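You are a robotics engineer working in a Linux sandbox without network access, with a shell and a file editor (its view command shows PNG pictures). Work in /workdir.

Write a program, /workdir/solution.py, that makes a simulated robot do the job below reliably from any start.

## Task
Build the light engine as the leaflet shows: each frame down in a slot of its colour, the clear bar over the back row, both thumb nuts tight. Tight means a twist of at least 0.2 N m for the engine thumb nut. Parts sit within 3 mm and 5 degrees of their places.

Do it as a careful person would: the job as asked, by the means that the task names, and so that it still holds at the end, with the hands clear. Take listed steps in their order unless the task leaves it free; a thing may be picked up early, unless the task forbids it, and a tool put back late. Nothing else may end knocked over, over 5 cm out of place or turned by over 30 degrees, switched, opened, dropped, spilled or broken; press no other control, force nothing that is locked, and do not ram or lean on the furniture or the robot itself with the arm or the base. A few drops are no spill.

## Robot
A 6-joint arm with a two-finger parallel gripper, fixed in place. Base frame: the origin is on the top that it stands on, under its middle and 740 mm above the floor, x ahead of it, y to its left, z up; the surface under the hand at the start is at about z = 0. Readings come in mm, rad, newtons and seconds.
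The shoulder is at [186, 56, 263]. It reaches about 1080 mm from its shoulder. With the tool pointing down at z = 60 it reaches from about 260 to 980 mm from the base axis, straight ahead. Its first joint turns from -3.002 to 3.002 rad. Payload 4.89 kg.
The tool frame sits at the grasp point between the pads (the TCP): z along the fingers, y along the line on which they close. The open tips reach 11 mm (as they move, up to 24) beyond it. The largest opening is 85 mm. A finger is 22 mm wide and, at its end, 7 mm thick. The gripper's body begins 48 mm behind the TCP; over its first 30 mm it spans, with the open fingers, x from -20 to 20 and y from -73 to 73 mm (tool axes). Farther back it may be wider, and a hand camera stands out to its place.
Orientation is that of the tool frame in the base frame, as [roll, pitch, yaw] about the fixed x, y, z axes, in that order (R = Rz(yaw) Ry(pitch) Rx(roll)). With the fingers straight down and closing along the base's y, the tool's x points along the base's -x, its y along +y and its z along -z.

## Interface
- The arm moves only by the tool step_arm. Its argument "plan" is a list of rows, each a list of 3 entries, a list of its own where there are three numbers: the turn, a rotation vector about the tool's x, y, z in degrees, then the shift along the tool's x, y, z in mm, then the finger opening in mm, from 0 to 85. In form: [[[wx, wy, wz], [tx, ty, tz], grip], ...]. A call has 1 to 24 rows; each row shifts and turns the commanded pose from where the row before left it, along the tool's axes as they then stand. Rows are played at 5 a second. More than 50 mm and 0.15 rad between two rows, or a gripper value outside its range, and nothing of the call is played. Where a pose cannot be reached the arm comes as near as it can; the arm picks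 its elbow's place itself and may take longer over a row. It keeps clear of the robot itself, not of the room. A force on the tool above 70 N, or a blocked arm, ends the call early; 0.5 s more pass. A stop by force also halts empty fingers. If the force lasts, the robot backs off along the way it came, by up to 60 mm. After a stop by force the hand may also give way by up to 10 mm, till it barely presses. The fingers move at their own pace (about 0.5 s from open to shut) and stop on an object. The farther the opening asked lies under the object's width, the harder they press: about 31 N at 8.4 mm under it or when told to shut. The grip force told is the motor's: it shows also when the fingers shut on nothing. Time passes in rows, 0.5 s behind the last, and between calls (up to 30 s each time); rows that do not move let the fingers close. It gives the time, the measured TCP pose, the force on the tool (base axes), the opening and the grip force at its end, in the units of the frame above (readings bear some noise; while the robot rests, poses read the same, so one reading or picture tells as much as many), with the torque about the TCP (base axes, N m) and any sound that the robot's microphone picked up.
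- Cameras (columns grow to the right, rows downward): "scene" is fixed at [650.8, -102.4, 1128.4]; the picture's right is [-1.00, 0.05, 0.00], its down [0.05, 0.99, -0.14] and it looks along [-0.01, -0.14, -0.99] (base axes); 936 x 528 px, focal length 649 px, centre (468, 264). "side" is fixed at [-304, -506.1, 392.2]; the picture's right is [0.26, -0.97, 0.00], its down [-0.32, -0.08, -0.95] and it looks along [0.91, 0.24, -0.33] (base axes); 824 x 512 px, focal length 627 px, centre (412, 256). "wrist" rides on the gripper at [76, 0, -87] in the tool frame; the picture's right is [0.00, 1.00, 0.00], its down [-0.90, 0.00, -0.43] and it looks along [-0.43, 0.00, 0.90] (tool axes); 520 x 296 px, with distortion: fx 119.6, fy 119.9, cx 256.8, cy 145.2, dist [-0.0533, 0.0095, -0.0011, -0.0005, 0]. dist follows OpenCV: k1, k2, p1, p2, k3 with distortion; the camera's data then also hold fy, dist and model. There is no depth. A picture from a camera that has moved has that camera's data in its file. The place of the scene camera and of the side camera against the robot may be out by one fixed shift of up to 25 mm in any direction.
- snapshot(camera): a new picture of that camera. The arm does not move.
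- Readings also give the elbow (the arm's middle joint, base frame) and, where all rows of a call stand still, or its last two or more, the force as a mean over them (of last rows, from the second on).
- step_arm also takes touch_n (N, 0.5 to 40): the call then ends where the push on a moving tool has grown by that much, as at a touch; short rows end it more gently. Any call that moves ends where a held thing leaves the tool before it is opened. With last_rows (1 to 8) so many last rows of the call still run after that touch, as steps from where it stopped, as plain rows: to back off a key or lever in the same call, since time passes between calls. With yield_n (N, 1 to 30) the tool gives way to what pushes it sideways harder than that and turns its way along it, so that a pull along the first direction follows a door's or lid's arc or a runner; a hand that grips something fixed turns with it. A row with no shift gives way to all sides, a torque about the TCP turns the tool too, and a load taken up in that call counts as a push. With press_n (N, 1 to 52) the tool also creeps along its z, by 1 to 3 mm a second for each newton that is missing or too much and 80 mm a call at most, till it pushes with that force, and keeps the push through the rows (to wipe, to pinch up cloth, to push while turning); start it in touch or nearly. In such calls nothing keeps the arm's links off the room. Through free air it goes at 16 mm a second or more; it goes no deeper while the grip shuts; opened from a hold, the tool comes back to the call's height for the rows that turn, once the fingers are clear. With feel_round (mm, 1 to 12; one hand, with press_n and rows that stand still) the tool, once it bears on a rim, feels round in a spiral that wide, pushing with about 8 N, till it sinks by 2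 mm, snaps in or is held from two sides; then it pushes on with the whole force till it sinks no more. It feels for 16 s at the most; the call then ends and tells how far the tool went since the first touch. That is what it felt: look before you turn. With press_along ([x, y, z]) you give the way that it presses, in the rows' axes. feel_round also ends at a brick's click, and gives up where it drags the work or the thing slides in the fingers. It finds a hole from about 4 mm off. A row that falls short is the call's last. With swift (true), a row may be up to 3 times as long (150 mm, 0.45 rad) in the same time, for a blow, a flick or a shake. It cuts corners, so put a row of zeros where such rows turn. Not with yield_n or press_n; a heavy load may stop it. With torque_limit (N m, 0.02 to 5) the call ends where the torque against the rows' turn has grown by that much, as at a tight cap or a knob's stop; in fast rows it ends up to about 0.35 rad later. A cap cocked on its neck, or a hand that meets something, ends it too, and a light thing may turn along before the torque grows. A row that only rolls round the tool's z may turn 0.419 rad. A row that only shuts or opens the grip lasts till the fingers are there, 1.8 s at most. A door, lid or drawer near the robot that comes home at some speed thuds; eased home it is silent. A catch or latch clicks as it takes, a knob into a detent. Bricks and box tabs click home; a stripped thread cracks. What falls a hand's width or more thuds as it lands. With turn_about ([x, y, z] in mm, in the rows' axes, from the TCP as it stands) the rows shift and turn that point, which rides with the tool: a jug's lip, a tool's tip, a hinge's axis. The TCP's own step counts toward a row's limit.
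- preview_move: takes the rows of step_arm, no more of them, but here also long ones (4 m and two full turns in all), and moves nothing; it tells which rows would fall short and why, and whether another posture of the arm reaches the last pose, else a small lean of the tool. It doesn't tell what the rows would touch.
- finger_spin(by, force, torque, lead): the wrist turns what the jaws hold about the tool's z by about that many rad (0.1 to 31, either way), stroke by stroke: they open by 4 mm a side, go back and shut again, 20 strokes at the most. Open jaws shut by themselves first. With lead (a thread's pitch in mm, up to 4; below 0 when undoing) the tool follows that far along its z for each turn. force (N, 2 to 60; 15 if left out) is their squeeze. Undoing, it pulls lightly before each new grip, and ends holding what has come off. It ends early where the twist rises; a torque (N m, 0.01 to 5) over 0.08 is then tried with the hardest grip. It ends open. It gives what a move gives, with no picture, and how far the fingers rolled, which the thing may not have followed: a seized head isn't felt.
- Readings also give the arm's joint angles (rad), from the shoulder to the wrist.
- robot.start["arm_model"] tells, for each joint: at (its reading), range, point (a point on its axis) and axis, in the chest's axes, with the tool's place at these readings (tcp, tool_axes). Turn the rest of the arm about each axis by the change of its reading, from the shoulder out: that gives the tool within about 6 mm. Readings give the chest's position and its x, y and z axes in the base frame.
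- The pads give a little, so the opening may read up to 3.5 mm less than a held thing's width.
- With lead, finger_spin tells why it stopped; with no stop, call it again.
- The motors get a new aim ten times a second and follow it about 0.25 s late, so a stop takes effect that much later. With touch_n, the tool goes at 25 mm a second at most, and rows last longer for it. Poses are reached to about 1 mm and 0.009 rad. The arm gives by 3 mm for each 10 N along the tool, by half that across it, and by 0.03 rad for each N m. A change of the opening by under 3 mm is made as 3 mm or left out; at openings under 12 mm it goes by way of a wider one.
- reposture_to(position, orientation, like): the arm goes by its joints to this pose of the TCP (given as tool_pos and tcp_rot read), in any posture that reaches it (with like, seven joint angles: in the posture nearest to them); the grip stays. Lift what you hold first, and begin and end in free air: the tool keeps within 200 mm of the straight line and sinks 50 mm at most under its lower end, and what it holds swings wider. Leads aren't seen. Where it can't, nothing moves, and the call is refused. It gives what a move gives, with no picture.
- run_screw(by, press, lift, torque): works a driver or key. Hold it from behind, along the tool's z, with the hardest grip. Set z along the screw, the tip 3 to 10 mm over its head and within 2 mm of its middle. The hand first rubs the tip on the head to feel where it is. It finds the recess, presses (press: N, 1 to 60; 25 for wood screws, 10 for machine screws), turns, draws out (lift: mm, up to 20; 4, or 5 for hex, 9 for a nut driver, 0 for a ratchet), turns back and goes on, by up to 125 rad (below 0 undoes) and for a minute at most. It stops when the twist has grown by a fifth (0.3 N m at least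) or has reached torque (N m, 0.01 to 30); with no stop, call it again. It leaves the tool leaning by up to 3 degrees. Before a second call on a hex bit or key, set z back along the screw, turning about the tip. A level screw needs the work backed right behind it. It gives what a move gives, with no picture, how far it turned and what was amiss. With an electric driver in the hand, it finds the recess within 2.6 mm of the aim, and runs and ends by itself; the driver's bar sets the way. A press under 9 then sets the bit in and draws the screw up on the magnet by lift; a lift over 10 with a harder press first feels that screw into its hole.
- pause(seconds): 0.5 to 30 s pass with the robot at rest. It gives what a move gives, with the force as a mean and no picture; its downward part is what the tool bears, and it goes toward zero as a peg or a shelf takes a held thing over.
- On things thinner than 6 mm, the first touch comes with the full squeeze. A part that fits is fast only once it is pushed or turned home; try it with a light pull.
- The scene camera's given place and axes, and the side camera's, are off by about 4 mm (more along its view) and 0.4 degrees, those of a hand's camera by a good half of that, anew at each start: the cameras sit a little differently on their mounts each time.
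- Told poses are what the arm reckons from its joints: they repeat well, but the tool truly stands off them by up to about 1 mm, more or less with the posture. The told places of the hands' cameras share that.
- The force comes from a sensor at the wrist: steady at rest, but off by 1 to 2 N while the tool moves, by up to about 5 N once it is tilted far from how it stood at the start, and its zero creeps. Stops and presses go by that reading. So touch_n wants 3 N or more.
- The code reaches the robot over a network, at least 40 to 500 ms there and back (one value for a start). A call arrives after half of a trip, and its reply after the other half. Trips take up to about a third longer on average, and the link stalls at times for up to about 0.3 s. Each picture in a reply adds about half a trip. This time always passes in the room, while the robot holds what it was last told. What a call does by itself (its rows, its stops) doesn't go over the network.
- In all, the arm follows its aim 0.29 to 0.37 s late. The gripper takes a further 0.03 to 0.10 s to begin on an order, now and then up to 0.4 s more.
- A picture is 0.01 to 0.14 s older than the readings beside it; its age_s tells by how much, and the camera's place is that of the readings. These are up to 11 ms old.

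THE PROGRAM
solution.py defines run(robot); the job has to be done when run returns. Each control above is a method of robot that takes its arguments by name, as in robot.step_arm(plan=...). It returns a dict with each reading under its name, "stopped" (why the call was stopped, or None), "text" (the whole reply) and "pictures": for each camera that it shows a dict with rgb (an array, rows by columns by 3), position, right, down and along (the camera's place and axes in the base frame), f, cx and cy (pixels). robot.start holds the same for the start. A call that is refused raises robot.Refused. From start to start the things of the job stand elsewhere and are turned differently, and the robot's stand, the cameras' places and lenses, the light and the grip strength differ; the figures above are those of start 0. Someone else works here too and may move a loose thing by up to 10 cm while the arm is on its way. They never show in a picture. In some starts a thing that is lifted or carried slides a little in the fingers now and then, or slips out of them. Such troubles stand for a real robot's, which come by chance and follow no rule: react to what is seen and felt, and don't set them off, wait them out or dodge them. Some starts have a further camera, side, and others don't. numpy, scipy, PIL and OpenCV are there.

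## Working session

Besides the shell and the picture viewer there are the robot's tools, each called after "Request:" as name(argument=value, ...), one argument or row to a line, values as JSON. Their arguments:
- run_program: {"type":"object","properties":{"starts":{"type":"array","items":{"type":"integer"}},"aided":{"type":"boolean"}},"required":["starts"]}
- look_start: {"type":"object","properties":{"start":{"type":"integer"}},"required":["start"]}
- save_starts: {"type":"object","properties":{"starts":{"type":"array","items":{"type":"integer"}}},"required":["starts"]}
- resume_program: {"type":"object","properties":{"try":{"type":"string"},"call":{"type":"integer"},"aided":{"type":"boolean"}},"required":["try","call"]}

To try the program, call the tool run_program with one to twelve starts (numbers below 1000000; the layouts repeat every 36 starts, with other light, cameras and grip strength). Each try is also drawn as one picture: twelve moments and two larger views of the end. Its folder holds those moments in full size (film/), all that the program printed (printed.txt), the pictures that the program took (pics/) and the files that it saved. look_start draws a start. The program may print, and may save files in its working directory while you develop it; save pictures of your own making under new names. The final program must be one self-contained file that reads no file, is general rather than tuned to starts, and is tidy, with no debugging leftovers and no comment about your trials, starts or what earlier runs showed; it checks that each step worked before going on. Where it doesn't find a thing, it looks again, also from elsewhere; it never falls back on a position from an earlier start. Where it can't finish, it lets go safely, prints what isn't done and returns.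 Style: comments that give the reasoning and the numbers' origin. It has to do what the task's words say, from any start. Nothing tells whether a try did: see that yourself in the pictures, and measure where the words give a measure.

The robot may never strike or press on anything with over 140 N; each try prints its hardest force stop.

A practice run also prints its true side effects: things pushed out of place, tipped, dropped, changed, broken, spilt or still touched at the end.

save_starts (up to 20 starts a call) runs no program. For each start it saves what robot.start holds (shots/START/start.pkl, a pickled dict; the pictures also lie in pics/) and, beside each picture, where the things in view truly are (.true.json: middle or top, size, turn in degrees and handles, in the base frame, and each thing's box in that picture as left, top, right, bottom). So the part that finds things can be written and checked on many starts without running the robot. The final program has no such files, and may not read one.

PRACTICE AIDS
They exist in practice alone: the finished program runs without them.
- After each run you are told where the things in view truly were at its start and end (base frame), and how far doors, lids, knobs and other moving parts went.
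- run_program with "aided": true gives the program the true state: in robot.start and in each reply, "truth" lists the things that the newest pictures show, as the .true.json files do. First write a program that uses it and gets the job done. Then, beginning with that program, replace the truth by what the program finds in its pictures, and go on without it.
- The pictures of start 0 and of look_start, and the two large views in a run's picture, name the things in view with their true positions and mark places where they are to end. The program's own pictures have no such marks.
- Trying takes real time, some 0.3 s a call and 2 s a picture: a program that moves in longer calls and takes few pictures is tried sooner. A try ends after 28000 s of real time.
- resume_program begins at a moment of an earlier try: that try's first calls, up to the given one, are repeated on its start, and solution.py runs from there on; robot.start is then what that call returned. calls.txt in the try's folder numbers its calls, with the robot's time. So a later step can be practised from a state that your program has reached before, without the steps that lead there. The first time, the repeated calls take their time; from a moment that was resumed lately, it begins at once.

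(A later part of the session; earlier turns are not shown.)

```bash
cd /workdir && cat src/job.py
```

```text
from eyes import *

# ---------------------------------------------------------------------------------------------
# The job.
# ---------------------------------------------------------------------------------------------

class Job(Survey):
    """Takes the parts to their seats one by one."""

    def __init__(self, robot):
        super().__init__(robot)
        self.tight = []    # the nuts that have been tightened

    def ways_on(self, part, seat):
        """Where a part may go next, best first, as (poses, steepest lean of the hand). Only what stands
        upright goes to its seat. What has fallen is first brought onto the bare table, where its height is
        known exactly and the hand has room to lean, and is then set upright there."""
        planner = self.planner
        if part.T[2, 2] > 0.99:
            yield [seat], 50
        elif planner.lies_free(part):
            yield planner.table_poses(part, RESTS[:1]), STEEPEST
            yield planner.half_way(part), STEEPEST
        yield planner.table_poses(part, [part.T[:3, :3]]), STEEPEST

    def choose(self, part, seat):
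        """The best Move for a part, of those that the robot can carry out; None if there is none."""
        planner = self.planner
        for goals, steepest in self.ways_on(part, seat):
            for _ in range(6):
                move = goals and planner.transfer(part, goals, self.arm.T, steepest)
                if not move:
                    break
                body = Boxes([(pose(), hand_shape(move.width)), (inv(move.G), part.solids)])
                move.above = planner.raised(lifted(move.place.T, part.kind.entry + 10), body, CRUISE)
                fetch = planner.route(self.arm.T, move.pick.clear, hand_boxes(move.pick.opening), planner.obstacles())
                bring = planner.route(move.pick.clear, move.above, body, planner.obstacles([part]))
                if fetch is None or not self.arm.allows(fetch + [move.pick.T]):
                    planner.barred.append(move.pick.T)
                elif bring is None or not self.arm.allows(fetch + bring + [move.place.T]):
                    planner.barred.append(move.place.T)
                else:
                    return move
        return None

    def inspect(self, part, move):
        """Settles a part's pose from the posture in which it will be taken, so that the arm's own
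        errors cancel. False if it isn't there."""
        world = self.world
        self.arm.grip(move.pick.opening)
        if not self.travel(self.planner.raised(move.pick.clear, self.body(), CRUISE)):
            self.planner.barred.append(move.pick.T)
            return False
        view, point = self.picture(), part.middle()
        if part.rack:
            self.settle_rack(part.rack, [view])
        self.refresh(view, point)
        if part.T is None:
            return False
        T = fit([view], world.bodies([part]), part.solids, part.T, (1.5, 1.5, 0, 0, 0, 1.5), pose(part.middle()), (1, 0.5, 0))[0]
        # One view among the guides is weaker evidence than the three close ones by which a fallen part was found.
        if presence([view], world.bodies([part]), part.solids, T) > (0 if part.tumbled else 0.2):
            part.T = T
            return part.name != 'fan' or self.read_label(part, [view])
        if part.rack:
            self.find_rack(part.rack)
        self.relocate(part, part.middle())
        return False

    def retreat(self, way=(0, 0, LIFT)):
        self.arm.go(self.planner.raised(pose(way) @ self.arm.T, self.body(), 0), 15)

    def pick(self, part, move):
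        """Takes a part and draws it clear; False if the hand doesn't find it as it was seen."""
        arm, stance = self.arm, move.pick
        way = (stance.clear - stance.T)[:3, 3]
        if abs(arm.opening - stance.opening) > 1:
            arm.grip(stance.opening)
        if not self.travel(stance.clear):
            self.planner.barred.append(stance.T)
            return False
        touched = arm.creep(stance.T, 4, 5)
        if arm.T[2, 3] - stance.T[2, 3] < (2 if touched else 3.5):
            arm.grip(0)
            # The pads give, so the opening reads up to 3.5 mm under the width.
            if -3.5 < arm.width - move.width < 2.5:
                # The pads have centred and squared the part; only along their faces does it lie as it stood.
                self.held, self.G, arm.load = part, nudged(move.G, offset(stance.T, arm.T) * (1, 0, 1, 0, 1, 0)), arm.width
                part.T = part.rack = None
                if not arm.creep(pose(way) @ arm.T, 5, 15):
                    return True
                self.held = None
            arm.grip(stance.opening)
        self.planner.barred.append(stance.T)
        self.retreat(way)
        self.relocate(part, apply(stance.T @ inv(move.G), part.kind.centre))
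        return False

    def aim(self, move, trust, on_engine):
        """Looks at the part in the hand and at its place, and gives the tool pose that brings it there;
        None if the hand would have no room in that pose. Parts slide down in the fingers; otherwise the grip as
        it was taken is known better than a picture tells it, unless that differs clearly or is to be trusted."""
        world, part, view = self.world, self.held, self.view()
        engine, load, target = world.engine, self.arm.T @ inv(self.G), move.target
        if on_engine:
            others = world.bodies([engine] + world.load_of(engine)) + [(load, part.solids)]
            seen = fit([view], others, world.loaded(engine), engine.T, (1, 1, 0.3, 0, 0, 0.15), softs=(1, 0.5, 0))[0]
            target = seen @ inv(engine.T) @ target
        seen = fit([view], world.bodies(), part.solids, load, (2, 0.3, 3, 0.3, 4, 0.5), self.arm.T)[0]
        moved = apply(seen, part.kind.centre) - apply(load, part.kind.centre)
        if not (trust or np.linalg.norm(moved[:2]) > 2.5 or np.linalg.norm(offset(load, seen)[3:]) > 0.1):
            seen = lifted(load, moved[2])
        goal = target @ inv(seen) @ self.arm.T
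        as_planned = np.linalg.norm(offset(goal, move.place.T)[3:]) < 0.06
        return goal if as_planned or self.planner.stance(goal, move.width, 6, self.planner.obstacles()) else None

    def descend(self, goal, height):
        """Goes across to stand over a pose, and then down to that height above it."""
        self.arm.go(lifted(goal, self.arm.T[2, 3] - goal[2, 3]))
        self.arm.creep(lifted(goal, height), 5, 6)

    def enter(self, goal, entry):
        """Lowers the part in the hand till it bears; True if it has then gone in by most of `entry`."""
        arm = self.arm
        self.descend(goal, entry + 5)
        # A thin part that is held by its faces would only swivel between the pads if it were to feel round.
        for feel in (True, False) if arm.width > 8 else (False,):
            # Friction in a guide can stop the hand early, so it pushes on for as long as the part sinks.
            for _ in range(3):
                before = arm.T[2, 3]
                arm.creep(lifted(goal, -6), 1.5, 8)
                if arm.T[2, 3] < goal[2, 3] + 1 or before - arm.T[2, 3] < 0.4:
                    break
            if arm.T[2, 3] - goal[2, 3] < 0.45 * entry:
                return True
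            if feel:
                arm.play([arm.T] * 2, press_n=9, feel_round=3, press_along=(-arm.T[2, :3]).tolist())
                goal = pose((*arm.T[:2, 3], goal[2, 3]), arm.T[:3, :3])
        return False

    def insert(self, move):
        """Brings the part in the hand into its seat and lets it go; False if it is still in the hand."""
        arm, part = self.arm, self.held
        # If two aims miss, the next ones lie a little to each side: the guides take what comes within about 1.5 mm.
        for attempt, aside in enumerate([(0, 0), (0, 0), (0, 1.3), (0, -1.3), (1.3, 0), (-1.3, 0)]):
            # The bar's holes lie so far apart that the least turn in the fingers matters.
            goal = self.aim(move, attempt > 1 or attempt != (part.name == 'bar'), True) if self.travel(move.above) else None
            if goal is None:
                break
            if self.enter(pose(move.target[:3, :2] @ aside) @ goal, part.kind.entry):
                arm.grip(move.place.opening)
                self.held, part.T, part.fitted = None, move.target, True
                self.retreat()
                if not self.stands_fitted(part, [self.view()]):
                    self.relocate(part, part.middle())
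                return True
            arm.shift((0, 0, move.above[2, 3] - arm.T[2, 3]), 5)
        return False

    def set_down(self, move):
        """Brings the part in the hand to its pose on the table and lets it go; False if it is still in the hand."""
        goal = self.aim(move, True, False) if self.travel(move.above) else None
        if goal is not None:
            self.descend(goal, 8)
            self.arm.creep(lifted(goal, -6), 1, 4)
            self.release(move.place.opening)
        return goal is not None

    def release(self, opening):
        """Lets go of a part that bears on the table, and looks at how it has come to lie."""
        part, self.held = self.held, None
        point = apply(self.arm.T @ inv(self.G), part.kind.centre)
        self.arm.grip(opening)
        self.retreat()
        self.relocate(part, point)

    def unload(self):
        """Sets down whatever is in the hand on a free spot, just as it is held."""
        arm, part = self.arm, self.held
        for (x, y), yaw in itertools.product(self.planner.free_spots(part, arm.T[:3, 3]), (0, 45, -45, 90, -90)):
            if self.travel(self.planner.raised(pose((x, y, 0), rot_z(yaw) @ arm.T[:3, :3]), self.body(), CRUISE)):
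                arm.creep(lifted(arm.T, -hand_boxes(round(arm.width)).heights(arm.T).min()), 3, 4)
                return self.release(min(arm.width + 20, 85))
        raise Failure(f'there is no way to set the {part.name} part down')

    def after_slip(self):
        """Rises with the fingers still shut, so that they brush nothing; what they still hold is set down."""
        part, self.held = self.held, None
        part.lose(self.arm.T[:3, 3].copy(), tumbled=True)
        self.arm.go(self.planner.raised(self.arm.T, self.body(), CRUISE + 25), 10, touch_n=15)
        if self.arm.width > 2:
            self.held = part
            self.unload()

    def stands_fitted(self, part, views):
        """Whether the views show a part down in its seat, and not stuck on its way in. The guides leave it
        no play sideways. A part that is stuck is explained a third better, or more, by a higher pose."""
        others, spread = self.world.bodies([part]), (0.4, 0.4, 2, 1.5, 1.5, 0.5)
        tries = [fit(views, others, part.solids, lifted(part.T, dz), spread, pose(part.middle()), (1, 0.5, 0))[0]
                 for dz in np.arange(0, part.kind.entry + 1, 7)]
        loss, pixels = misfit(views, others, part.solids, tries + [None]).T
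        down, *higher = loss[-1] - loss[:-1]
        return down > 0.25 * (pixels[0] + 20) and 1.2 * down > max(higher) and tries[0][2, 3] < part.T[2, 3] + 3

    def advance(self, part, seat):
        """One try at bringing a part to its seat, or nearer to that."""
        if part.T is None:
            self.search(part)
        # A part may have dropped into its seat. A nut is on its stud however far it has been run down.
        here = lifted(seat, min(part.T[2, 3] - seat[2, 3], 0)) if part.name == 'nut' else seat
        if part.kind.apart(part.T, here) < 3:
            part.T, part.fitted = here, True
            return
        move = self.choose(part, seat)
        if move and not self.inspect(part, move):
            return
        move = move and self.choose(part, seat)
        if not move:
            # What was barred may not be in the way once the part has been looked at again, and a far
            # part may be within reach only if the upper arm passes closer over the leaflet.
            self.planner.start_afresh(self.planner.room / 2)
            self.relocate(part, part.middle())
        elif self.pick(part, move):
            if not (self.insert(move) if part.kind.apart(move.target, seat) < 1 else self.set_down(move)):
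                self.planner.barred.append(move.place.T)
                self.unload()

    def install(self, part):
        """Brings a part to its seat. One that has fallen takes up to four moves, and may slip again in each."""
        self.planner.start_afresh()
        self.watch_leaflet()
        for _ in range(16):
            try:
                self.advance(part, self.world.engine.T @ part.seat)
            except Slip:
                self.after_slip()
            if part.fitted:
                return
        raise Failure(f'the {part.name} part does not go into its place')

    def tighten(self, nut):
        """Runs a nut down its stud; True if the twist has risen to the mark and the nut is seen down on the bar."""
        arm = self.arm
        # The finger tips end just under the knurled head, and the wrist starts from the middle of its range.
        tools = [hand(nut.T[:3, 3] + (0, 0, 9 + tip(25)), yaw) for yaw in range(0, 360, 30)]
        arm.grip(39)
        T = next((T for T in sorted(tools, key=lambda T: abs(self.kin.to_wrist(T)[5])) if self.travel(lifted(T, 30))), None)
        if T is None:
            raise Failure('the hand cannot be brought over a thumb nut')
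        arm.creep(T, 3, 5)
        # Up to ten turns of 1 mm, of which it needs six, and half as much again as the 0.2 N m that count as tight.
        spins = (arm.read(self.robot.finger_spin(by=12.5, force=15, lead=1.0, torque=0.3)) for _ in range(5))
        stopped = next(filter(None, spins), '')
        arm.opening = 39
        self.retreat()
        nut.T = lifted(nut.T, POST_TOP + 3 - nut.T[2, 3])
        return 'torque asked' in stopped and self.stands_fitted(nut, [self.view()])

    def fasten(self, nut):
        for _ in range(3):
            self.install(nut)
            if self.tighten(nut):
                self.tight.append(nut)
                return
            self.relocate(nut, nut.middle())
        raise Failure('a thumb nut does not come tight')

    def doubtful(self, parts):
        """Those of the fitted parts that don't show in their seats from the engine's front and back."""
        engine = self.world.engine
        self.arm.grip(85)
        views = [view for yaw in self.yaws_from(yaw_of(engine.T) + 90, 2) for view in self.look(engine.T[:3, 3], 130, [yaw, yaw + 30, yaw - 30])]
        return [part for part in parts if not self.stands_fitted(part, views)]

    def recheck(self, parts):
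        """Looks fitted parts over, since a later one may have fallen on them, and fits anew what isn't in its seat."""
        for part in self.doubtful(parts):
            self.relocate(part, part.middle())
            self.install(part)

    def build(self):
        self.survey()
        *optics, bar, left, right = self.world.parts
        for part in optics:
            self.install(part)
        # The bar shuts the back row in, so all is checked before it goes on.
        self.recheck(optics)
        self.install(bar)
        self.fasten(left)
        self.fasten(right)
        self.recheck([part for part in optics if part.seat[1, 3] != BACK_ROW])

    def withdraw(self):
        """Sets down what is in the hand, and rises clear of the work."""
        if self.held:
            self.arm.load = None
            self.unload()
        self.arm.go(self.planner.raised(self.arm.T, self.body(), CRUISE + 40), 15, touch_n=10)

    def undone(self):
        missing = [part.name for part in self.world.parts if not part.fitted]
        return f'not fitted: {", ".join(missing) or "nothing"}; thumb nuts tight: {len(self.tight)} of 2'


def run(robot):
    job = Job(robot)
    try:
        job.build()
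        print('Done: every part is in its place and both thumb nuts are tight.')
    except (Failure, robot.Refused) as reason:
        print(f'Not done, as {reason}; {job.undone()}.')
        with contextlib.suppress(Failure, robot.Refused):
            job.withdraw()
```

```bash
cd /workdir && cat src/eyes.py
```

```text
from fallen import *
from plan import *
from arm import *

# ---------------------------------------------------------------------------------------------
# Looking about.
# ---------------------------------------------------------------------------------------------

class Failure(Exception):
    """The job can't be carried on."""


class Rig:
    """The arm with its cameras: moves along clear routes and takes pictures in true places."""

    def __init__(self, robot):
        self.robot, self.arm, self.world = robot, Arm(robot), World()
        self.kin = self.arm.kin
        self.planner = Planner(self.world, self.kin)
        self.mount = np.zeros(6)    # how the hand camera sits off its told place
        self.scene = None           # the true place of the scene camera
        self.held = self.G = None   # the part in the hand, and the tool's pose in that part's frame

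    def view(self, camera='wrist'):
        view = View(self.robot.snapshot(camera=camera)['pictures'][camera])
        if camera == 'wrist':
            view.T = nudged(view.T, self.mount)
        elif self.scene is not None:
            view.T = self.scene
        arm = stand_shape() + [MAST] + [rod(*link) for link in self.kin.links(self.arm.T)]
        leave_out(view, [(self.arm.T, hand_shape(self.arm.width)), (pose(), arm)], 2 if camera == 'wrist' else 8)
        return view

    def picture(self, camera='wrist'):
        """A view for seeking things: its colours can be compared with PAINT, and the parts that are
        printed on the leaflet don't count."""
        view, leaflet = self.view(camera), self.world.leaflet
        if leaflet.T is not None:
            leave_out(view, [(leaflet.T, leaflet.solids)], 3)
        balance(view, self.world)
        return view

    def body(self):
        """What rides on the wrist, in the tool frame."""
        if self.held:
            return Boxes([(pose(), hand_shape(self.arm.width)), (inv(self.G), self.held.solids)])
        return hand_boxes(round(min(max(self.arm.width, self.arm.opening), 85)))

    def travel(self, goal):
        """Goes to a pose by a clear route; False if there is none or the arm doesn't get there."""
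        corners = self.planner.route(self.arm.T, goal, self.body(), self.planner.obstacles())
        if corners is None or not self.arm.allows(corners):
            return False
        for T in corners:
            if not self.arm.is_at(T, 1.5) and (self.arm.go(T, 30.0 if self.held else 45.0) or not self.arm.is_at(T, 6)):
                return False
        return True

    def yaws_from(self, yaw, count):
        """Sides spread evenly from `yaw`, those nearest to the camera's present one first."""
        return sorted(yaw + np.arange(count) * 360 / count, key=lambda y: -np.cos(np.radians(y - yaw_of(self.arm.T))))

    def go_over(self, point, height, yaws, aside=0.0, tilt=0.0):
        """Brings the hand camera over a point, on the first side of `yaws` where there is room. With
        `aside` the fingers stay that far beyond the point, so that they don't hide it."""
        body, obstacles, found = self.body(), self.planner.obstacles(), []
        for (k, yaw), lean, dz in itertools.product(enumerate(yaws), (0, 20, -20, 40, -40), (0, 40, 100)):
            T = hand((point[0], point[1], 0), yaw, tilt + lean) @ pose((-aside, 0, -height - dz))
            if self.planner.is_free(T, body, obstacles, 12):
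                found.append((k + abs(lean) / 10 + dz / 40, T))
        return any(self.travel(T) for _, T in sorted(found, key=lambda f: f[0])[:4])

    def look(self, *where):
        """A list with the picture from go_over's place, or an empty one if the hand can't get there."""
        return [self.picture()] if self.go_over(*where) else []


class Survey(Rig):
    """Finds out where everything stands."""

    def find_engine_in_scene(self):
        """The engine's rough pose. If the arm hides it, the arm swings aside at its present height."""
        for swing in (0.0, 0.5, -1.0):
            if swing:
                self.arm.go(self.kin.from_wrist(self.kin.to_wrist(self.arm.T) + (swing, 0, 0, 0, 0, 0)), touch_n=5)
            view = self.view('scene')
            score, T = find_engine(view, flat(*ray_point(view, view.c, 0)[:2]), 400, range(0, 360, 4))
            if score > 0.6:
                self.world.engine.T = fit([view], [], self.world.engine.solids, T, (20, 20, 0, 0, 0, 5), softs=(3, 3, 2, 1))[0]
                return view
        raise Failure('the engine is not to be seen')

    def align(self, view):
        """Moves the scene camera's place until its picture agrees with where the engine is."""
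        engine = self.world.engine
        seen = find_engine(view, engine.T, 40, (-2, 0, 2))[1]
        seen = fit([view], [], engine.solids, seen, (20, 20, 0, 0, 0, 5), softs=(3, 2))[0]
        view.T = engine.T @ inv(seen) @ view.T
        seen = fit([view], [], engine.solids, engine.T, (20, 20, 20, 0.5, 0.5, 0.5), view.T, (2, 1, 0.5, 0.5))[0]
        self.scene = view.T = engine.T @ inv(seen) @ view.T
        balance(view, self.world)
        self.world.leaflet.T = find_leaflet(view, self.world)

    def calibrate(self):
        """The engine, seen from four sides, gives both its own pose and the hand camera's true place."""
        engine = self.world.engine
        views = [self.view() for yaw in self.yaws_from(yaw_of(engine.T), 4) if self.go_over(engine.T[:3, 3], 130, [yaw, yaw + 30, yaw - 30])]
        if len(views) < 3:
            raise Failure('the hand camera cannot be brought over the engine')
        # The tall posts can mislead the correlation in one view, so all start from the median.
        rough = nudged(engine.T, np.median([offset(engine.T, find_engine(v, engine.T, 48, range(-4, 5, 2))[1]) for v in views], axis=0))
        engine.T, seen = fit(views, [], engine.solids, rough, (10, 10, 0, 0, 0, 3), softs=(3, 2, 1.5))[0], []
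        for view in views:
            T = fit([view], [], engine.solids, engine.T, (5, 5, 3, 0.5, 0.5, 1), softs=(2, 1.5, 1))[0]
            T, (match,) = fit([view], [], engine.solids, T, (20, 20, 20, 5, 5, 5), softs=(1, 0.5, 0, 0))
            # Beyond the picture's own scatter, told tool poses are off by some 0.2 mm and 0.04 degrees.
            scatter = 9 * np.linalg.inv(match.normal()[0]) + np.diag([0.2 ** 2] * 3 + [0.0007 ** 2] * 3)
            seen.append((view.T, inv(T) @ view.T, np.linalg.cholesky(np.linalg.inv(scatter)).T))

        def misses(x):
            T = engine.T @ flat(x[6], x[7], 0, x[8])
            return np.concatenate([firm @ offset(T @ local, nudged(told, x[:6])) for told, local, firm in seen] + [x[:3] / 3, x[3:6] / 0.006])

        x = least_squares(misses, np.zeros(9), x_scale='jac', loss='cauchy', f_scale=2.0).x
        self.mount, engine.T = x[:6], engine.T @ flat(x[6], x[7], 0, x[8])
        for view in views:
            view.T = nudged(view.T, self.mount)
        return views

    def sweep(self, near):
        """Ever more views: from both sides of a point, then from all round the engine. Each comes with one
        by the scene camera, since the arm now hides another part of the table."""
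        across = self.arm.T[:3, 1] * (70, 70, 0)
        around = apply(self.world.engine.T, [(x, y, 0) for x in (-380, 0, 380) for y in (-260, 40)])
        for point in [near + across, near - across] + sorted(around, key=lambda p: np.linalg.norm(p - near)):
            yield self.look(point, 140, self.yaws_from(yaw_of(self.arm.T), 4), 20) + [self.picture('scene')]

    def unplaced(self):
        """The things that should stand upright on the table, but it isn't known where."""
        parts = [p for p in self.world.parts if not (p.tumbled or p is self.held or p.name in FRAME_COLOURS)]
        return [t for t in self.world.racks + parts if t.T is None]

    def note(self, view):
        """Enters those of them that a view shows."""
        for thing, T in spot(view, self.world, self.unplaced()).items():
            thing.T = T

    def refresh(self, view, point):
        """Settles the upright parts on the table round a point, and looks for those that have been moved."""
        world = self.world
        for part in world.parts:
            if part.T is None or part.rack or part.fitted or part.tumbled or np.linalg.norm(part.middle() - point) > 110 + part.kind.radius:
                continue
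            others = world.bodies([part])
            shape = Silhouette(part.solids, [Evidence(view, others)])
            T = shape.climb(part.T, (4, 4, 0, 0, 0, 4))
            inside, marks = next(shape.draw(T, 0))
            if shape.share(T) > 0.6:
                part.T = fit([view], others, part.solids, T, (4, 4, 0, 0, 0, 6))[0]
            elif marks[inside].sum() < -0.3 * inside.sum():
                part.lose(part.middle(), tumbled=False)
        if self.unplaced():
            self.note(view)

    def rack_views(self, rack):
        """One view over each half of a rack, with the fingers beside it, so that all frames show their tops."""
        yaws = self.yaws_from(yaw_of(rack.T), 2)
        yaws += [yaw + turn for yaw in yaws for turn in (40, -40)]
        return [view for y in (-70, 70) for view in self.look(apply(rack.T, (0, y, 0)), 100, yaws, 45)]

    def fit_rack(self, rack, solids, views):
        """The pose of a rack. Its pockets repeat every 36 mm, so the fit starts from several places along it."""
        others = self.world.bodies([rack] + self.world.load_of(rack))
        tries = [fit(views, others, solids, rack.T @ flat(0, y), (10, 10, 0, 0, 0, 4), softs=(4, 3, 2, 1))[0] for y in range(-36, 37, 18)]
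        T = tries[np.argmin(misfit(views, others, solids, tries)[:, 0])]
        return fit(views, others, solids, T, (3, 3, 0, 0, 0, 1), softs=(1, 0.5, 0))

    def read_racks(self):
        """Reads the colour of each frame's top, and shares the leaflet's colours out among the pockets."""
        # Each frame is drawn with a ribbon, so that the ribbons that there are don't tint the tops under them.
        frames = [Solid(f'{k} {s.paint}', P @ s.T, 2 * s.half) for k, P in enumerate(POCKETS) for s in frame_shape('red')]
        pockets = []
        for rack in self.world.racks:
            views = self.rack_views(rack)
            if not views:
                raise Failure('the hand camera cannot be brought over a rack')
            rack.T, matches = self.fit_rack(rack, rack.solids + frames, views)
            pockets += [(rack, P, top_colour(matches, f'{k} red')) for k, P in enumerate(POCKETS)]
        parts = [p for p in self.world.parts if p.name in FRAME_COLOURS]
        for i, j in zip(*linear_sum_assignment([[colour_miss(colour, p.name) for p in parts] for *_, colour in pockets])):
            rack, P, _ = pockets[i]
            parts[j].rack, parts[j].T = rack, rack.T @ P

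    def survey(self):
        world = self.world
        scene = self.find_engine_in_scene()
        self.align(scene)
        views = self.calibrate()
        self.align(scene)
        if world.leaflet.T is not None:
            self.settle_leaflet(views + [scene])
        self.note(scene)
        sweep = self.sweep(apply(world.engine.T, (0, -100, 0)))
        while self.unplaced() and (views := next(sweep, None)):
            for view in views[::-1]:
                self.note(view)
        if any(rack.T is None for rack in world.racks):
            raise Failure('a rack of frames is not to be seen')
        self.read_racks()
        for part in self.unplaced():
            part.lose(world.engine.T[:3, 3], tumbled=False)

    def settle_leaflet(self, views):
        leaflet = self.world.leaflet
        leaflet.T = fit(views, self.world.bodies([leaflet]), leaflet.solids, leaflet.T, (15, 15, 0, 0, 0, 4), softs=(4, 3, 2, 1.5, 1))[0]

    def watch_leaflet(self):
        """The shoulder sweeps a circle of 210 mm whatever the hand does. A leaflet that stands within it
        gets pushed aside a little, and the hand has to keep off it where it is now."""
        leaflet = self.world.leaflet
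        if leaflet.T is not None and Boxes([(leaflet.T, leaflet.solids)]).distances(self.kin.base[None]).min() < 220:
            self.settle_leaflet([self.view('scene')])

    def settle_rack(self, rack, views):
        """Racks stand loose and shift a little as frames are drawn or dropped."""
        world = self.world
        others = world.bodies([rack] + world.load_of(rack))
        world.move_rack(rack, fit(views, others, world.loaded(rack), rack.T, (3, 3, 0, 0, 0, 1), softs=(2, 1, 0.5))[0])

    def find_rack(self, rack):
        """Finds a rack that may have been moved, with all that stands in it."""
        world = self.world
        ghost = Thing('loaded rack', world.loaded(rack))
        for view in itertools.chain.from_iterable(itertools.islice(self.sweep(rack.T[:3, 3]), 3)):
            found = spot(view, world, [ghost], [rack] + world.load_of(rack))
            if found and np.linalg.norm(found[ghost][:3, 3] - rack.T[:3, 3]) < 130:
                world.move_rack(rack, min((found[ghost] @ S for S in HALF_TURN), key=lambda T: np.linalg.norm(offset(rack.T, T)[3:])))
                break
        world.move_rack(rack, self.fit_rack(rack, ghost.solids, self.rack_views(rack))[0])

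    def read_label(self, fan, views):
        """The fan's outline doesn't tell its front from its back; only the label on its hub does."""
        side = sum(label_side(view, fan.T) for view in views)
        for yaw in self.yaws_from(yaw_of(fan.T) + 90, 2):
            if side == 0:
                side = sum(label_side(view, fan.T) for view in self.look(fan.middle(), 75, [yaw, yaw + 30, yaw - 30], 30, -15))
        if side > 0:
            fan.T = fan.T @ HALF_TURN[1]
        return side != 0

    def examine(self, part, point):
        """Looks closely at a point from three sides, and enters the part if it lies there."""
        world, kind = self.world, part.kind
        height = 45 + max(kind.radius, point[2])
        views = [view for yaw in self.yaws_from(yaw_of(self.arm.T), 3) for view in self.look(point, height, [yaw, yaw + 30, yaw - 30], 30, -15)]
        if len(views) < 2:
            return False
        for rack in world.racks:
            if np.linalg.norm(rack.T[:3, 3] - point) < 170:
                self.settle_rack(rack, views)
        pockets = world.empty_pockets() if part.name in FRAME_COLOURS else []
        seats = [world.engine.T @ p.seat for p in world.parts if p.kind is kind or {p.name, part.name} <= set(FRAME_COLOURS)]
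        T = locate(kind, views, world.bodies(), point, [P for _, P in pockets] + seats)
        if presence(views, world.bodies(), part.solids, T) < 0.45:
            return False
        part.T, part.tumbled = T, True
        part.rack = next((rack for rack, P in pockets if kind.apart(T, P) < 3), None)
        if part.name == 'fan':
            self.read_label(part, views)
        return True

    def relocate(self, part, point):
        """Forgets a part's pose and takes it anew at a point; if it isn't there, it has to be sought."""
        part.lose(point, tumbled=True)
        self.examine(part, point)

    def search(self, part):
        """Finds a part that has fallen or isn't where it was."""
        world, views, tried = self.world, [], []
        self.arm.grip(85)
        for station, (*close, scene) in enumerate(self.sweep(part.last)):
            views += close
            for view in close + [scene]:
                self.refresh(view, part.last)
            if part.T is not None:
                return
            if station > 0:
                # The scene camera looks into the lamps' glare on whatever lies flat, so it has half a vote.
                scene.valid = scene.valid / 2
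                points = Volume(part.kind, views + [scene], world.bodies(), world.bench.min(0), world.bench.max(0), 5.0).peaks(part.last)
                # Among the guides a pale part hardly stands out, but there it doesn't bounce far either.
                points.insert(1, np.r_[part.last[:2], 30])
                fresh = (p for p in points if not world.behind_leaflet(p) and all(np.linalg.norm((p - q)[:2]) > 25 for q in tried))
                for point in itertools.islice(fresh, 2):
                    tried.append(point)
                    if self.examine(part, point):
                        return
        raise Failure(f'the {part.name} part is not to be found')
```

```bash
cd /workdir && cat src/plan.py
```

```text
from world import *

# ---------------------------------------------------------------------------------------------
# Choosing grips and routes.
# ---------------------------------------------------------------------------------------------

CRUISE = 60.0    # everything that moves keeps this height on its way: no loose part stands taller than 56 mm
LIFT = 45.0      # a part is drawn straight up by this much, out of any pocket and past its neighbours
STEEPEST = 68.0  # degrees that the hand can lean before its wrist comes too near the table
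UP = pose((0, 0, LIFT))


class Grips:
    """Every way to hold a kind of part: the tool's pose G in the part's frame, the width between the
    pads and a cost."""

    def __init__(self, kind):
        rows = []
        for pinch in kind.pinches:
            weight = apply(inv(pinch.T), kind.centre)[[0, 2]]
            for turn in np.radians(np.arange(0, 360, 7.5)):
                axes = np.array([[np.cos(turn), np.sin(turn)], [np.sin(turn), -np.cos(turn)]])
                (a, b), (a0, b0) = axes @ pinch.bear.T, axes @ weight
                sides, depths = a0 + np.arange(-24, 25, 3.0), b.min() + np.r_[3.5:7.5, 7.5:38:2]

                def under_pad(points, value=1.0):
                    a, b = axes @ points.T
                    return ((np.abs(a - sides[:, None]) < 11) * value) @ ((b < depths[:, None]) & (b > depths[:, None] - 37.5)).T

                area = under_pad(pinch.bear)
                mid_a, mid_b = (under_pad(pinch.bear, c) / np.maximum(area, 1) for c in (a, b))
                # A good hold is large, lies in the middle of the pad and near the part's own middle.
                cost = (pinch.cost + 3 * np.maximum(1 - area / pinch.area, 0) + 0.05 * np.abs(mid_a - sides[:, None])
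                        + 0.03 * np.abs(mid_a - a0) + 0.01 * np.abs(mid_b - b0))
                usable = area > np.minimum(0.3 * pinch.area, 45)
                if pinch.spare is not None:
                    usable &= under_pad(pinch.spare) == 0
                frame = pinch.T @ pose(R=rot([0, np.pi - turn, 0]))
                for i, j in zip(*np.nonzero(usable & (cost < cost.min() + 3.2))):
                    G = frame @ pose((-sides[i], 0, depths[j] - tip(pinch.width)))
                    rows += [(G @ S, pinch.width, cost[i, j]) for S in HALF_TURN]
        self.G, self.width, self.cost = (np.array(column) for column in zip(*rows))
        self.own = Boxes([(pose(), kind.solids)])
        # Grips of one width that agree to about 8 mm and 20 degrees make a family.
        traits = np.c_[np.round(3 * self.G[:, :3, 2]), np.round(self.G[:, :3, 3] / 8), self.width].astype(int)
        self.family = np.unique(traits, axis=0, return_inverse=True)[1].ravel()

    def widest(self, g):
        """By how much the jaws can open from a grip with no other piece of the part in the hand's way; 0 if not at all."""
        def is_clear(slack):
            return self.own.gaps(hand_boxes(self.width[g] + slack, self.width[g] + 2), self.G[g], 3).min() > 0.3
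        return max(itertools.takewhile(is_clear, (6, 10, 14)), default=0)


@functools.lru_cache(None)
def grips_of(kind):
    return Grips(kind)


@functools.lru_cache(None)
def hand_boxes(opening, shut=None):
    return Boxes([(pose(), hand_shape(opening, shut))])


def tilt_of(T):
    """Degrees between the fingers and straight down."""
    return np.degrees(np.arccos(np.clip(-T[..., 2, 2], -1, 1)))


def lean_cost(tilt):
    return 0.025 * tilt + 0.0004 * tilt ** 2


@functools.lru_cache(None)
def hand_points(width):
    """Points on the hand as it comes down round a part of that width, denser on the pads."""
    solids = hand_shape(width + 6, width)
    return np.concatenate([apply(s.T, (HULL if k < 2 else CORNERS) * s.half) for k, s in enumerate(solids)])


class Stance:
    """The hand round a part: tool pose, the opening with which it comes and goes, and a cost."""

    def __init__(self, T, opening, cost):
        self.T, self.opening, self.cost = T, opening, cost
        self.clear = None    # the pose from which it comes in a straight line, and to which it goes back


class Move:
    """One transfer: the grip G and its width, where it is taken and where it is let go."""

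    def __init__(self, G, width, pick, place):
        self.G, self.width, self.pick, self.place = G, width, pick, place
        self.target = place.T @ inv(G)    # the part's pose at the end
        self.above = None                 # the tool pose from which it is aimed and lowered


class Obstacles(Boxes):
    """All that stands about. The leaflet's prop can't be seen, so for the hand the room behind it counts as filled."""

    def __init__(self, bodies, leaflet):
        super().__init__(bodies + ([] if leaflet is None else [(leaflet, leaflet_shape(260))]))
        self.seen = Boxes(bodies)


class Planner:
    def __init__(self, world, kin):
        self.world, self.kin = world, kin
        self.start_afresh()

    def start_afresh(self, room=10.0):
        self.barred = []    # tool poses that the robot has declined or where the hand met something
        self.room = room    # what the arm's links keep free round them

    def obstacles(self, but=()):
        return Obstacles(self.world.bodies(but), self.world.leaflet.T)

    def arm_is_clear(self, T, obstacles):
        """The links beyond the shoulder keep off the mast, and their room from the table and from all that stands on it."""
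        a, b, radius = (np.array(column) for column in zip(*self.kin.links(T)[3:]))
        X = a + (b - a) * np.linspace(0, 1, 15)[:, None, None]
        room = np.minimum(obstacles.seen.distances(X.reshape(-1, 3)).min(1).reshape(X.shape[:2]), X[..., 2]) - self.room
        return bool(np.all(np.minimum(room, np.linalg.norm((X - MAST.T[:3, 3])[..., :2], axis=2) - MAST.half[0]) > radius))

    def is_free(self, T, body, obstacles, margin=8.0, floor=CRUISE - 4):
        return (self.kin.reaches(T) and body.heights(T).min() > floor and obstacles.gaps(body, T, margin + 1).min() > margin
                and self.arm_is_clear(T, obstacles))

    def is_open(self, T, obstacles):
        """The arm gets there and LIFT above it, and nothing within 20 mm and 10 degrees is barred."""
        return (self.kin.reaches(T) and self.kin.reaches(lifted(T, LIFT)) and self.arm_is_clear(T, obstacles) and not any(
            np.linalg.norm(T[:3, 3] - B[:3, 3]) < 20 and np.trace(T[:3, :3].T @ B[:3, :3]) > 2.97 for B in self.barred))

    def stance(self, T, width, widest, obstacles, exits=(UP,)):
        """How the hand fits round a part with the tool at T, coming along one of the exits; None if it doesn't."""
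        best = None
        for slack in range(6, widest + 1, 4):
            hand = hand_boxes(width + slack, width)
            # The table's height is known better than the places of the things on it.
            gap = min(obstacles.gaps(hand, T, 6).min(), 2 * hand.heights(T).min() + 0.5)
            if gap < 1.5:
                break
            cost = 0.06 * (6 - min(gap, 6)) ** 2 + 0.01 * (14 - slack) ** 2
            if best is None or cost < best.cost:
                best = Stance(T, width + slack, cost)
        if best is None or not self.is_open(T, obstacles):
            return None
        best.cost += lean_cost(tilt_of(T))
        ways = (E for E in exits if self.kin.reaches(E @ T) and self.gap_along(E, T, hand_boxes(best.opening), obstacles) > 1.5)
        best.clear = next((E @ T for E in ways), None)
        return None if best.clear is None else best

    def gap_along(self, E, T, body, obstacles):
        """The least gap that a body keeps as it is shifted from T by E, and then lifted on."""
        way = [pose(f * E[:3, 3]) @ T for f in (0.2, 0.45, 0.7, 1)] + [lifted(E @ T, 35)]
        return min(obstacles.gaps(body, P, 3).min() for P in way)

    def exits(self, part, obstacles):
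        """The shifts by which a part is best drawn from where it lies: straight up, unless it would catch on something."""
        slants = [UP] + [pose(rot_z(yaw) @ (aside, 0, LIFT)) for aside in (20, 45) for yaw in range(0, 360, 45)]
        gaps = np.minimum([self.gap_along(E, part.T, grips_of(part.kind).own, obstacles) for E in slants], 0.6)
        return [slants[k] for k in np.argsort(-gaps, kind='stable')[:5] if gaps[k] > gaps.max() - 1]

    def stances(self, poses, now, *how):
        """Up to three stances among tool poses, tried in the order of how little the wrist has to roll."""
        roll = self.kin.to_wrist(now)[5]
        poses = sorted(poses, key=lambda T: abs(self.kin.to_wrist(T)[5] - roll) + lean_cost(tilt_of(T)))
        tries = (self.stance(T, *how) for T in poses[:16])
        return list(itertools.islice(filter(None, tries), 3))

    def sift(self, part, poses, steepest, among=True):
        """A quick test of the grips for each pose of a part, against the heights of what stands round
        it: the cost of the hand's lean, or infinity where the hand can't come down."""
        grips, poses = grips_of(part.kind), np.array([T @ S for T in poses for S in part.kind.turns])
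        poses = poses[np.unique(np.round(poses, 3) + 0.0, axis=0, return_index=True)[1]]
        lo, hi = poses[:, :2, 3].min(0) - 170, poses[:, :2, 3].max(0) + 170
        top = skyline(self.world.bodies([part]), np.dstack(np.meshgrid(*map(np.arange, lo, hi, (2, 2)), indexing='ij')))
        costs = np.full((len(poses), len(grips.G)), np.inf)
        for row, T in zip(costs, poses):
            tilts = np.degrees(np.arccos(np.clip(-grips.G[:, :3, 2] @ T[2, :3], -1, 1)))
            for width in set(grips.width):
                chosen = np.flatnonzero((tilts < steepest) & (grips.width == width) & among)
                tools = T @ grips.G[chosen]
                X = hand_points(width) @ tools[:, :3, :3].transpose(0, 2, 1) + tools[:, None, :3, 3]
                i, j = np.moveaxis(np.clip((X[..., :2] - lo) / 2 + 0.5, 0, np.array(top.shape) - 1).astype(int), -1, 0)
                chosen = chosen[np.all(X[..., 2] > top[i, j] + 0.5, axis=1)]
                row[chosen] = lean_cost(tilts[chosen])
        return poses, costs

    def transfer(self, part, goals, now, steepest):
        """The best Move that takes a part from where it lies to one of the goal poses, where the hand
        may lean by `steepest` degrees; None if there is none."""
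        grips, obstacles = grips_of(part.kind), self.obstacles([part])
        starts, ups = self.sift(part, [part.T], STEEPEST)
        ends, downs = self.sift(part, goals, steepest, np.isfinite(ups).any(0))
        bound = grips.cost + ups.min(0) + downs.min(0)
        best, least, budget, known, exits = None, np.inf, 800, {}, self.exits(part, obstacles)
        misses = np.zeros(grips.family.max() + 1)

        def is_open(T):
            """Remembered for like poses, since many grips differ by a few mm only."""
            key = np.round(T[:3] * (20, 20, 20, 1 / 15)).astype(int).tobytes()
            if key not in known:
                known[key] = self.is_open(T, obstacles)
            return known[key]

        for g in np.argsort(bound):
            if bound[g] >= least - 0.02 or budget <= 0:
                break
            # Where the hand has no room for a few of a family, the time is better spent on other families.
            if misses[grips.family[g]] >= 6:
                continue
            G, width = grips.G[g], grips.width[g]
            picks = list(filter(is_open, starts[np.isfinite(ups[:, g])] @ G))
            places = picks and list(filter(is_open, ends[np.isfinite(downs[:, g])] @ G))
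            if places:
                budget -= 1 if best is None else 6
                widest = grips.widest(g)
                picks = self.stances(picks, now, width, widest, obstacles, exits)
                places = picks and self.stances(places, picks[0].T, width, widest, obstacles)
            misses[grips.family[g]] += not places
            for pick, place in itertools.product(picks, places):
                rolls = [self.kin.to_wrist(T)[5] for T in (now, pick.T, place.T)]
                cost = grips.cost[g] + pick.cost + place.cost + 0.02 * np.abs(np.diff(rolls)).sum()
                if cost < least:
                    best, least = Move(inv(part.T) @ pick.T, width, pick, place), cost
        return best

    def lies_free(self, part):
        """A part rests on the table alone: flat on a face, or in any way with nothing near it to lean on."""
        room = self.obstacles([part]).gaps(grips_of(part.kind).own, part.T).min()
        return apply(part.T, part.kind.hull)[:, 2].min() < 2 and (np.abs(part.T[2, :3]).max() > 0.97 or room > 5)

    def free_spots(self, part, near):
        """Places (x, y) on the bare table, well within reach, with most room round them and not far to go."""
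        world = self.world
        X = np.dstack(np.meshgrid(*map(np.arange, world.bench.min(0), world.bench.max(0), (30, 30)), [0.0])).reshape(-1, 3)
        out = np.linalg.norm((X - self.kin.base)[:, :2], axis=1)
        X = X[world.on_bench(X, 60) & (out > 400) & (out < 740)]
        room = self.obstacles([part]).distances(X + (0, 0, 15)).min(1)
        cost = (np.linalg.norm(X - near, axis=1) + np.linalg.norm(X - world.engine.T[:3, 3], axis=1)
                - 15 * np.minimum(room, part.kind.radius + 80))
        spots = []
        for p in X[np.argsort(cost), :2]:
            if len(spots) < 3 and all(np.linalg.norm(p - q) > 120 for q in spots):
                spots.append(p)
        return spots

    def table_poses(self, part, rests):
        """Poses in which a part lies on one of the rests at a free spot, 25 mm or more from all else."""
        obstacles, own, spots = self.obstacles([part]), grips_of(part.kind).own, self.free_spots(part, part.middle())
        poses = [part.kind.lying(rot_z(yaw) @ R, *p) for p in spots for R in rests for yaw in range(0, 360, 45)]
        return [T for T in poses if obstacles.gaps(own, T, 26).min() > 25]

    def half_way(self, part):
        """The poses on a part's other steady faces from which the arm can set it upright in one move."""
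        grips, obstacles, found = grips_of(part.kind), self.obstacles([part]), []
        poses, uprights = self.table_poses(part, [R for R in RESTS[1:] if part.kind.is_steady(R)]), self.table_poses(part, RESTS[:1])
        if poses and uprights:
            down = self.sift(part, uprights[:1], STEEPEST)[1].min(0)
            for T, up in zip(*self.sift(part, poses, STEEPEST, np.isfinite(down))):
                cost = grips.cost + up + down
                if any(np.isfinite(cost[g]) and self.is_open(T @ grips.G[g], obstacles) for g in np.argsort(cost)[:6]):
                    found.append(T)
        return found

    def raised(self, T, body, height, pull=0):
        """T lifted until the body's lowest point has that height, and drawn towards the middle of the
        arm's range (560 mm out) by `pull`, or by as much more as brings it within reach."""
        T = lifted(T, max(0.0, height - body.heights(T).min()))
        out = np.r_[(T[:3, 3] - self.kin.base)[:2], 0]
        far = np.linalg.norm(out)
        tries = (pose(out / far * np.clip(560 - far, -d, d)) @ T for d in range(pull, 260, 10))
        return next((P for P in tries if self.kin.reaches(P)), T)

    def route(self, A, B, body, obstacles):
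        """The corners of the lowest clear way from A to B: up, across and down. None if there is none."""
        def is_clear(P, Q, *limits):
            return all(self.is_free(T, body, obstacles, *limits) for T in self.kin.way(P, Q, 12, 0.08))

        if is_clear(A, B):
            return [B]
        for height, pull in sorted(itertools.product(CRUISE + np.arange(0, 330, 15), (0, 50, 100)), key=lambda t: t[0] + 1.4 * t[1]):
            a, b = self.raised(A, body, height, pull), self.raised(B, body, height, pull)
            if self.is_free(a, body, obstacles) and is_clear(a, b) and is_clear(A, a, 0.5, 0) and is_clear(b, B, 0.5, 0):
                return [a, b, B]
        return None
```

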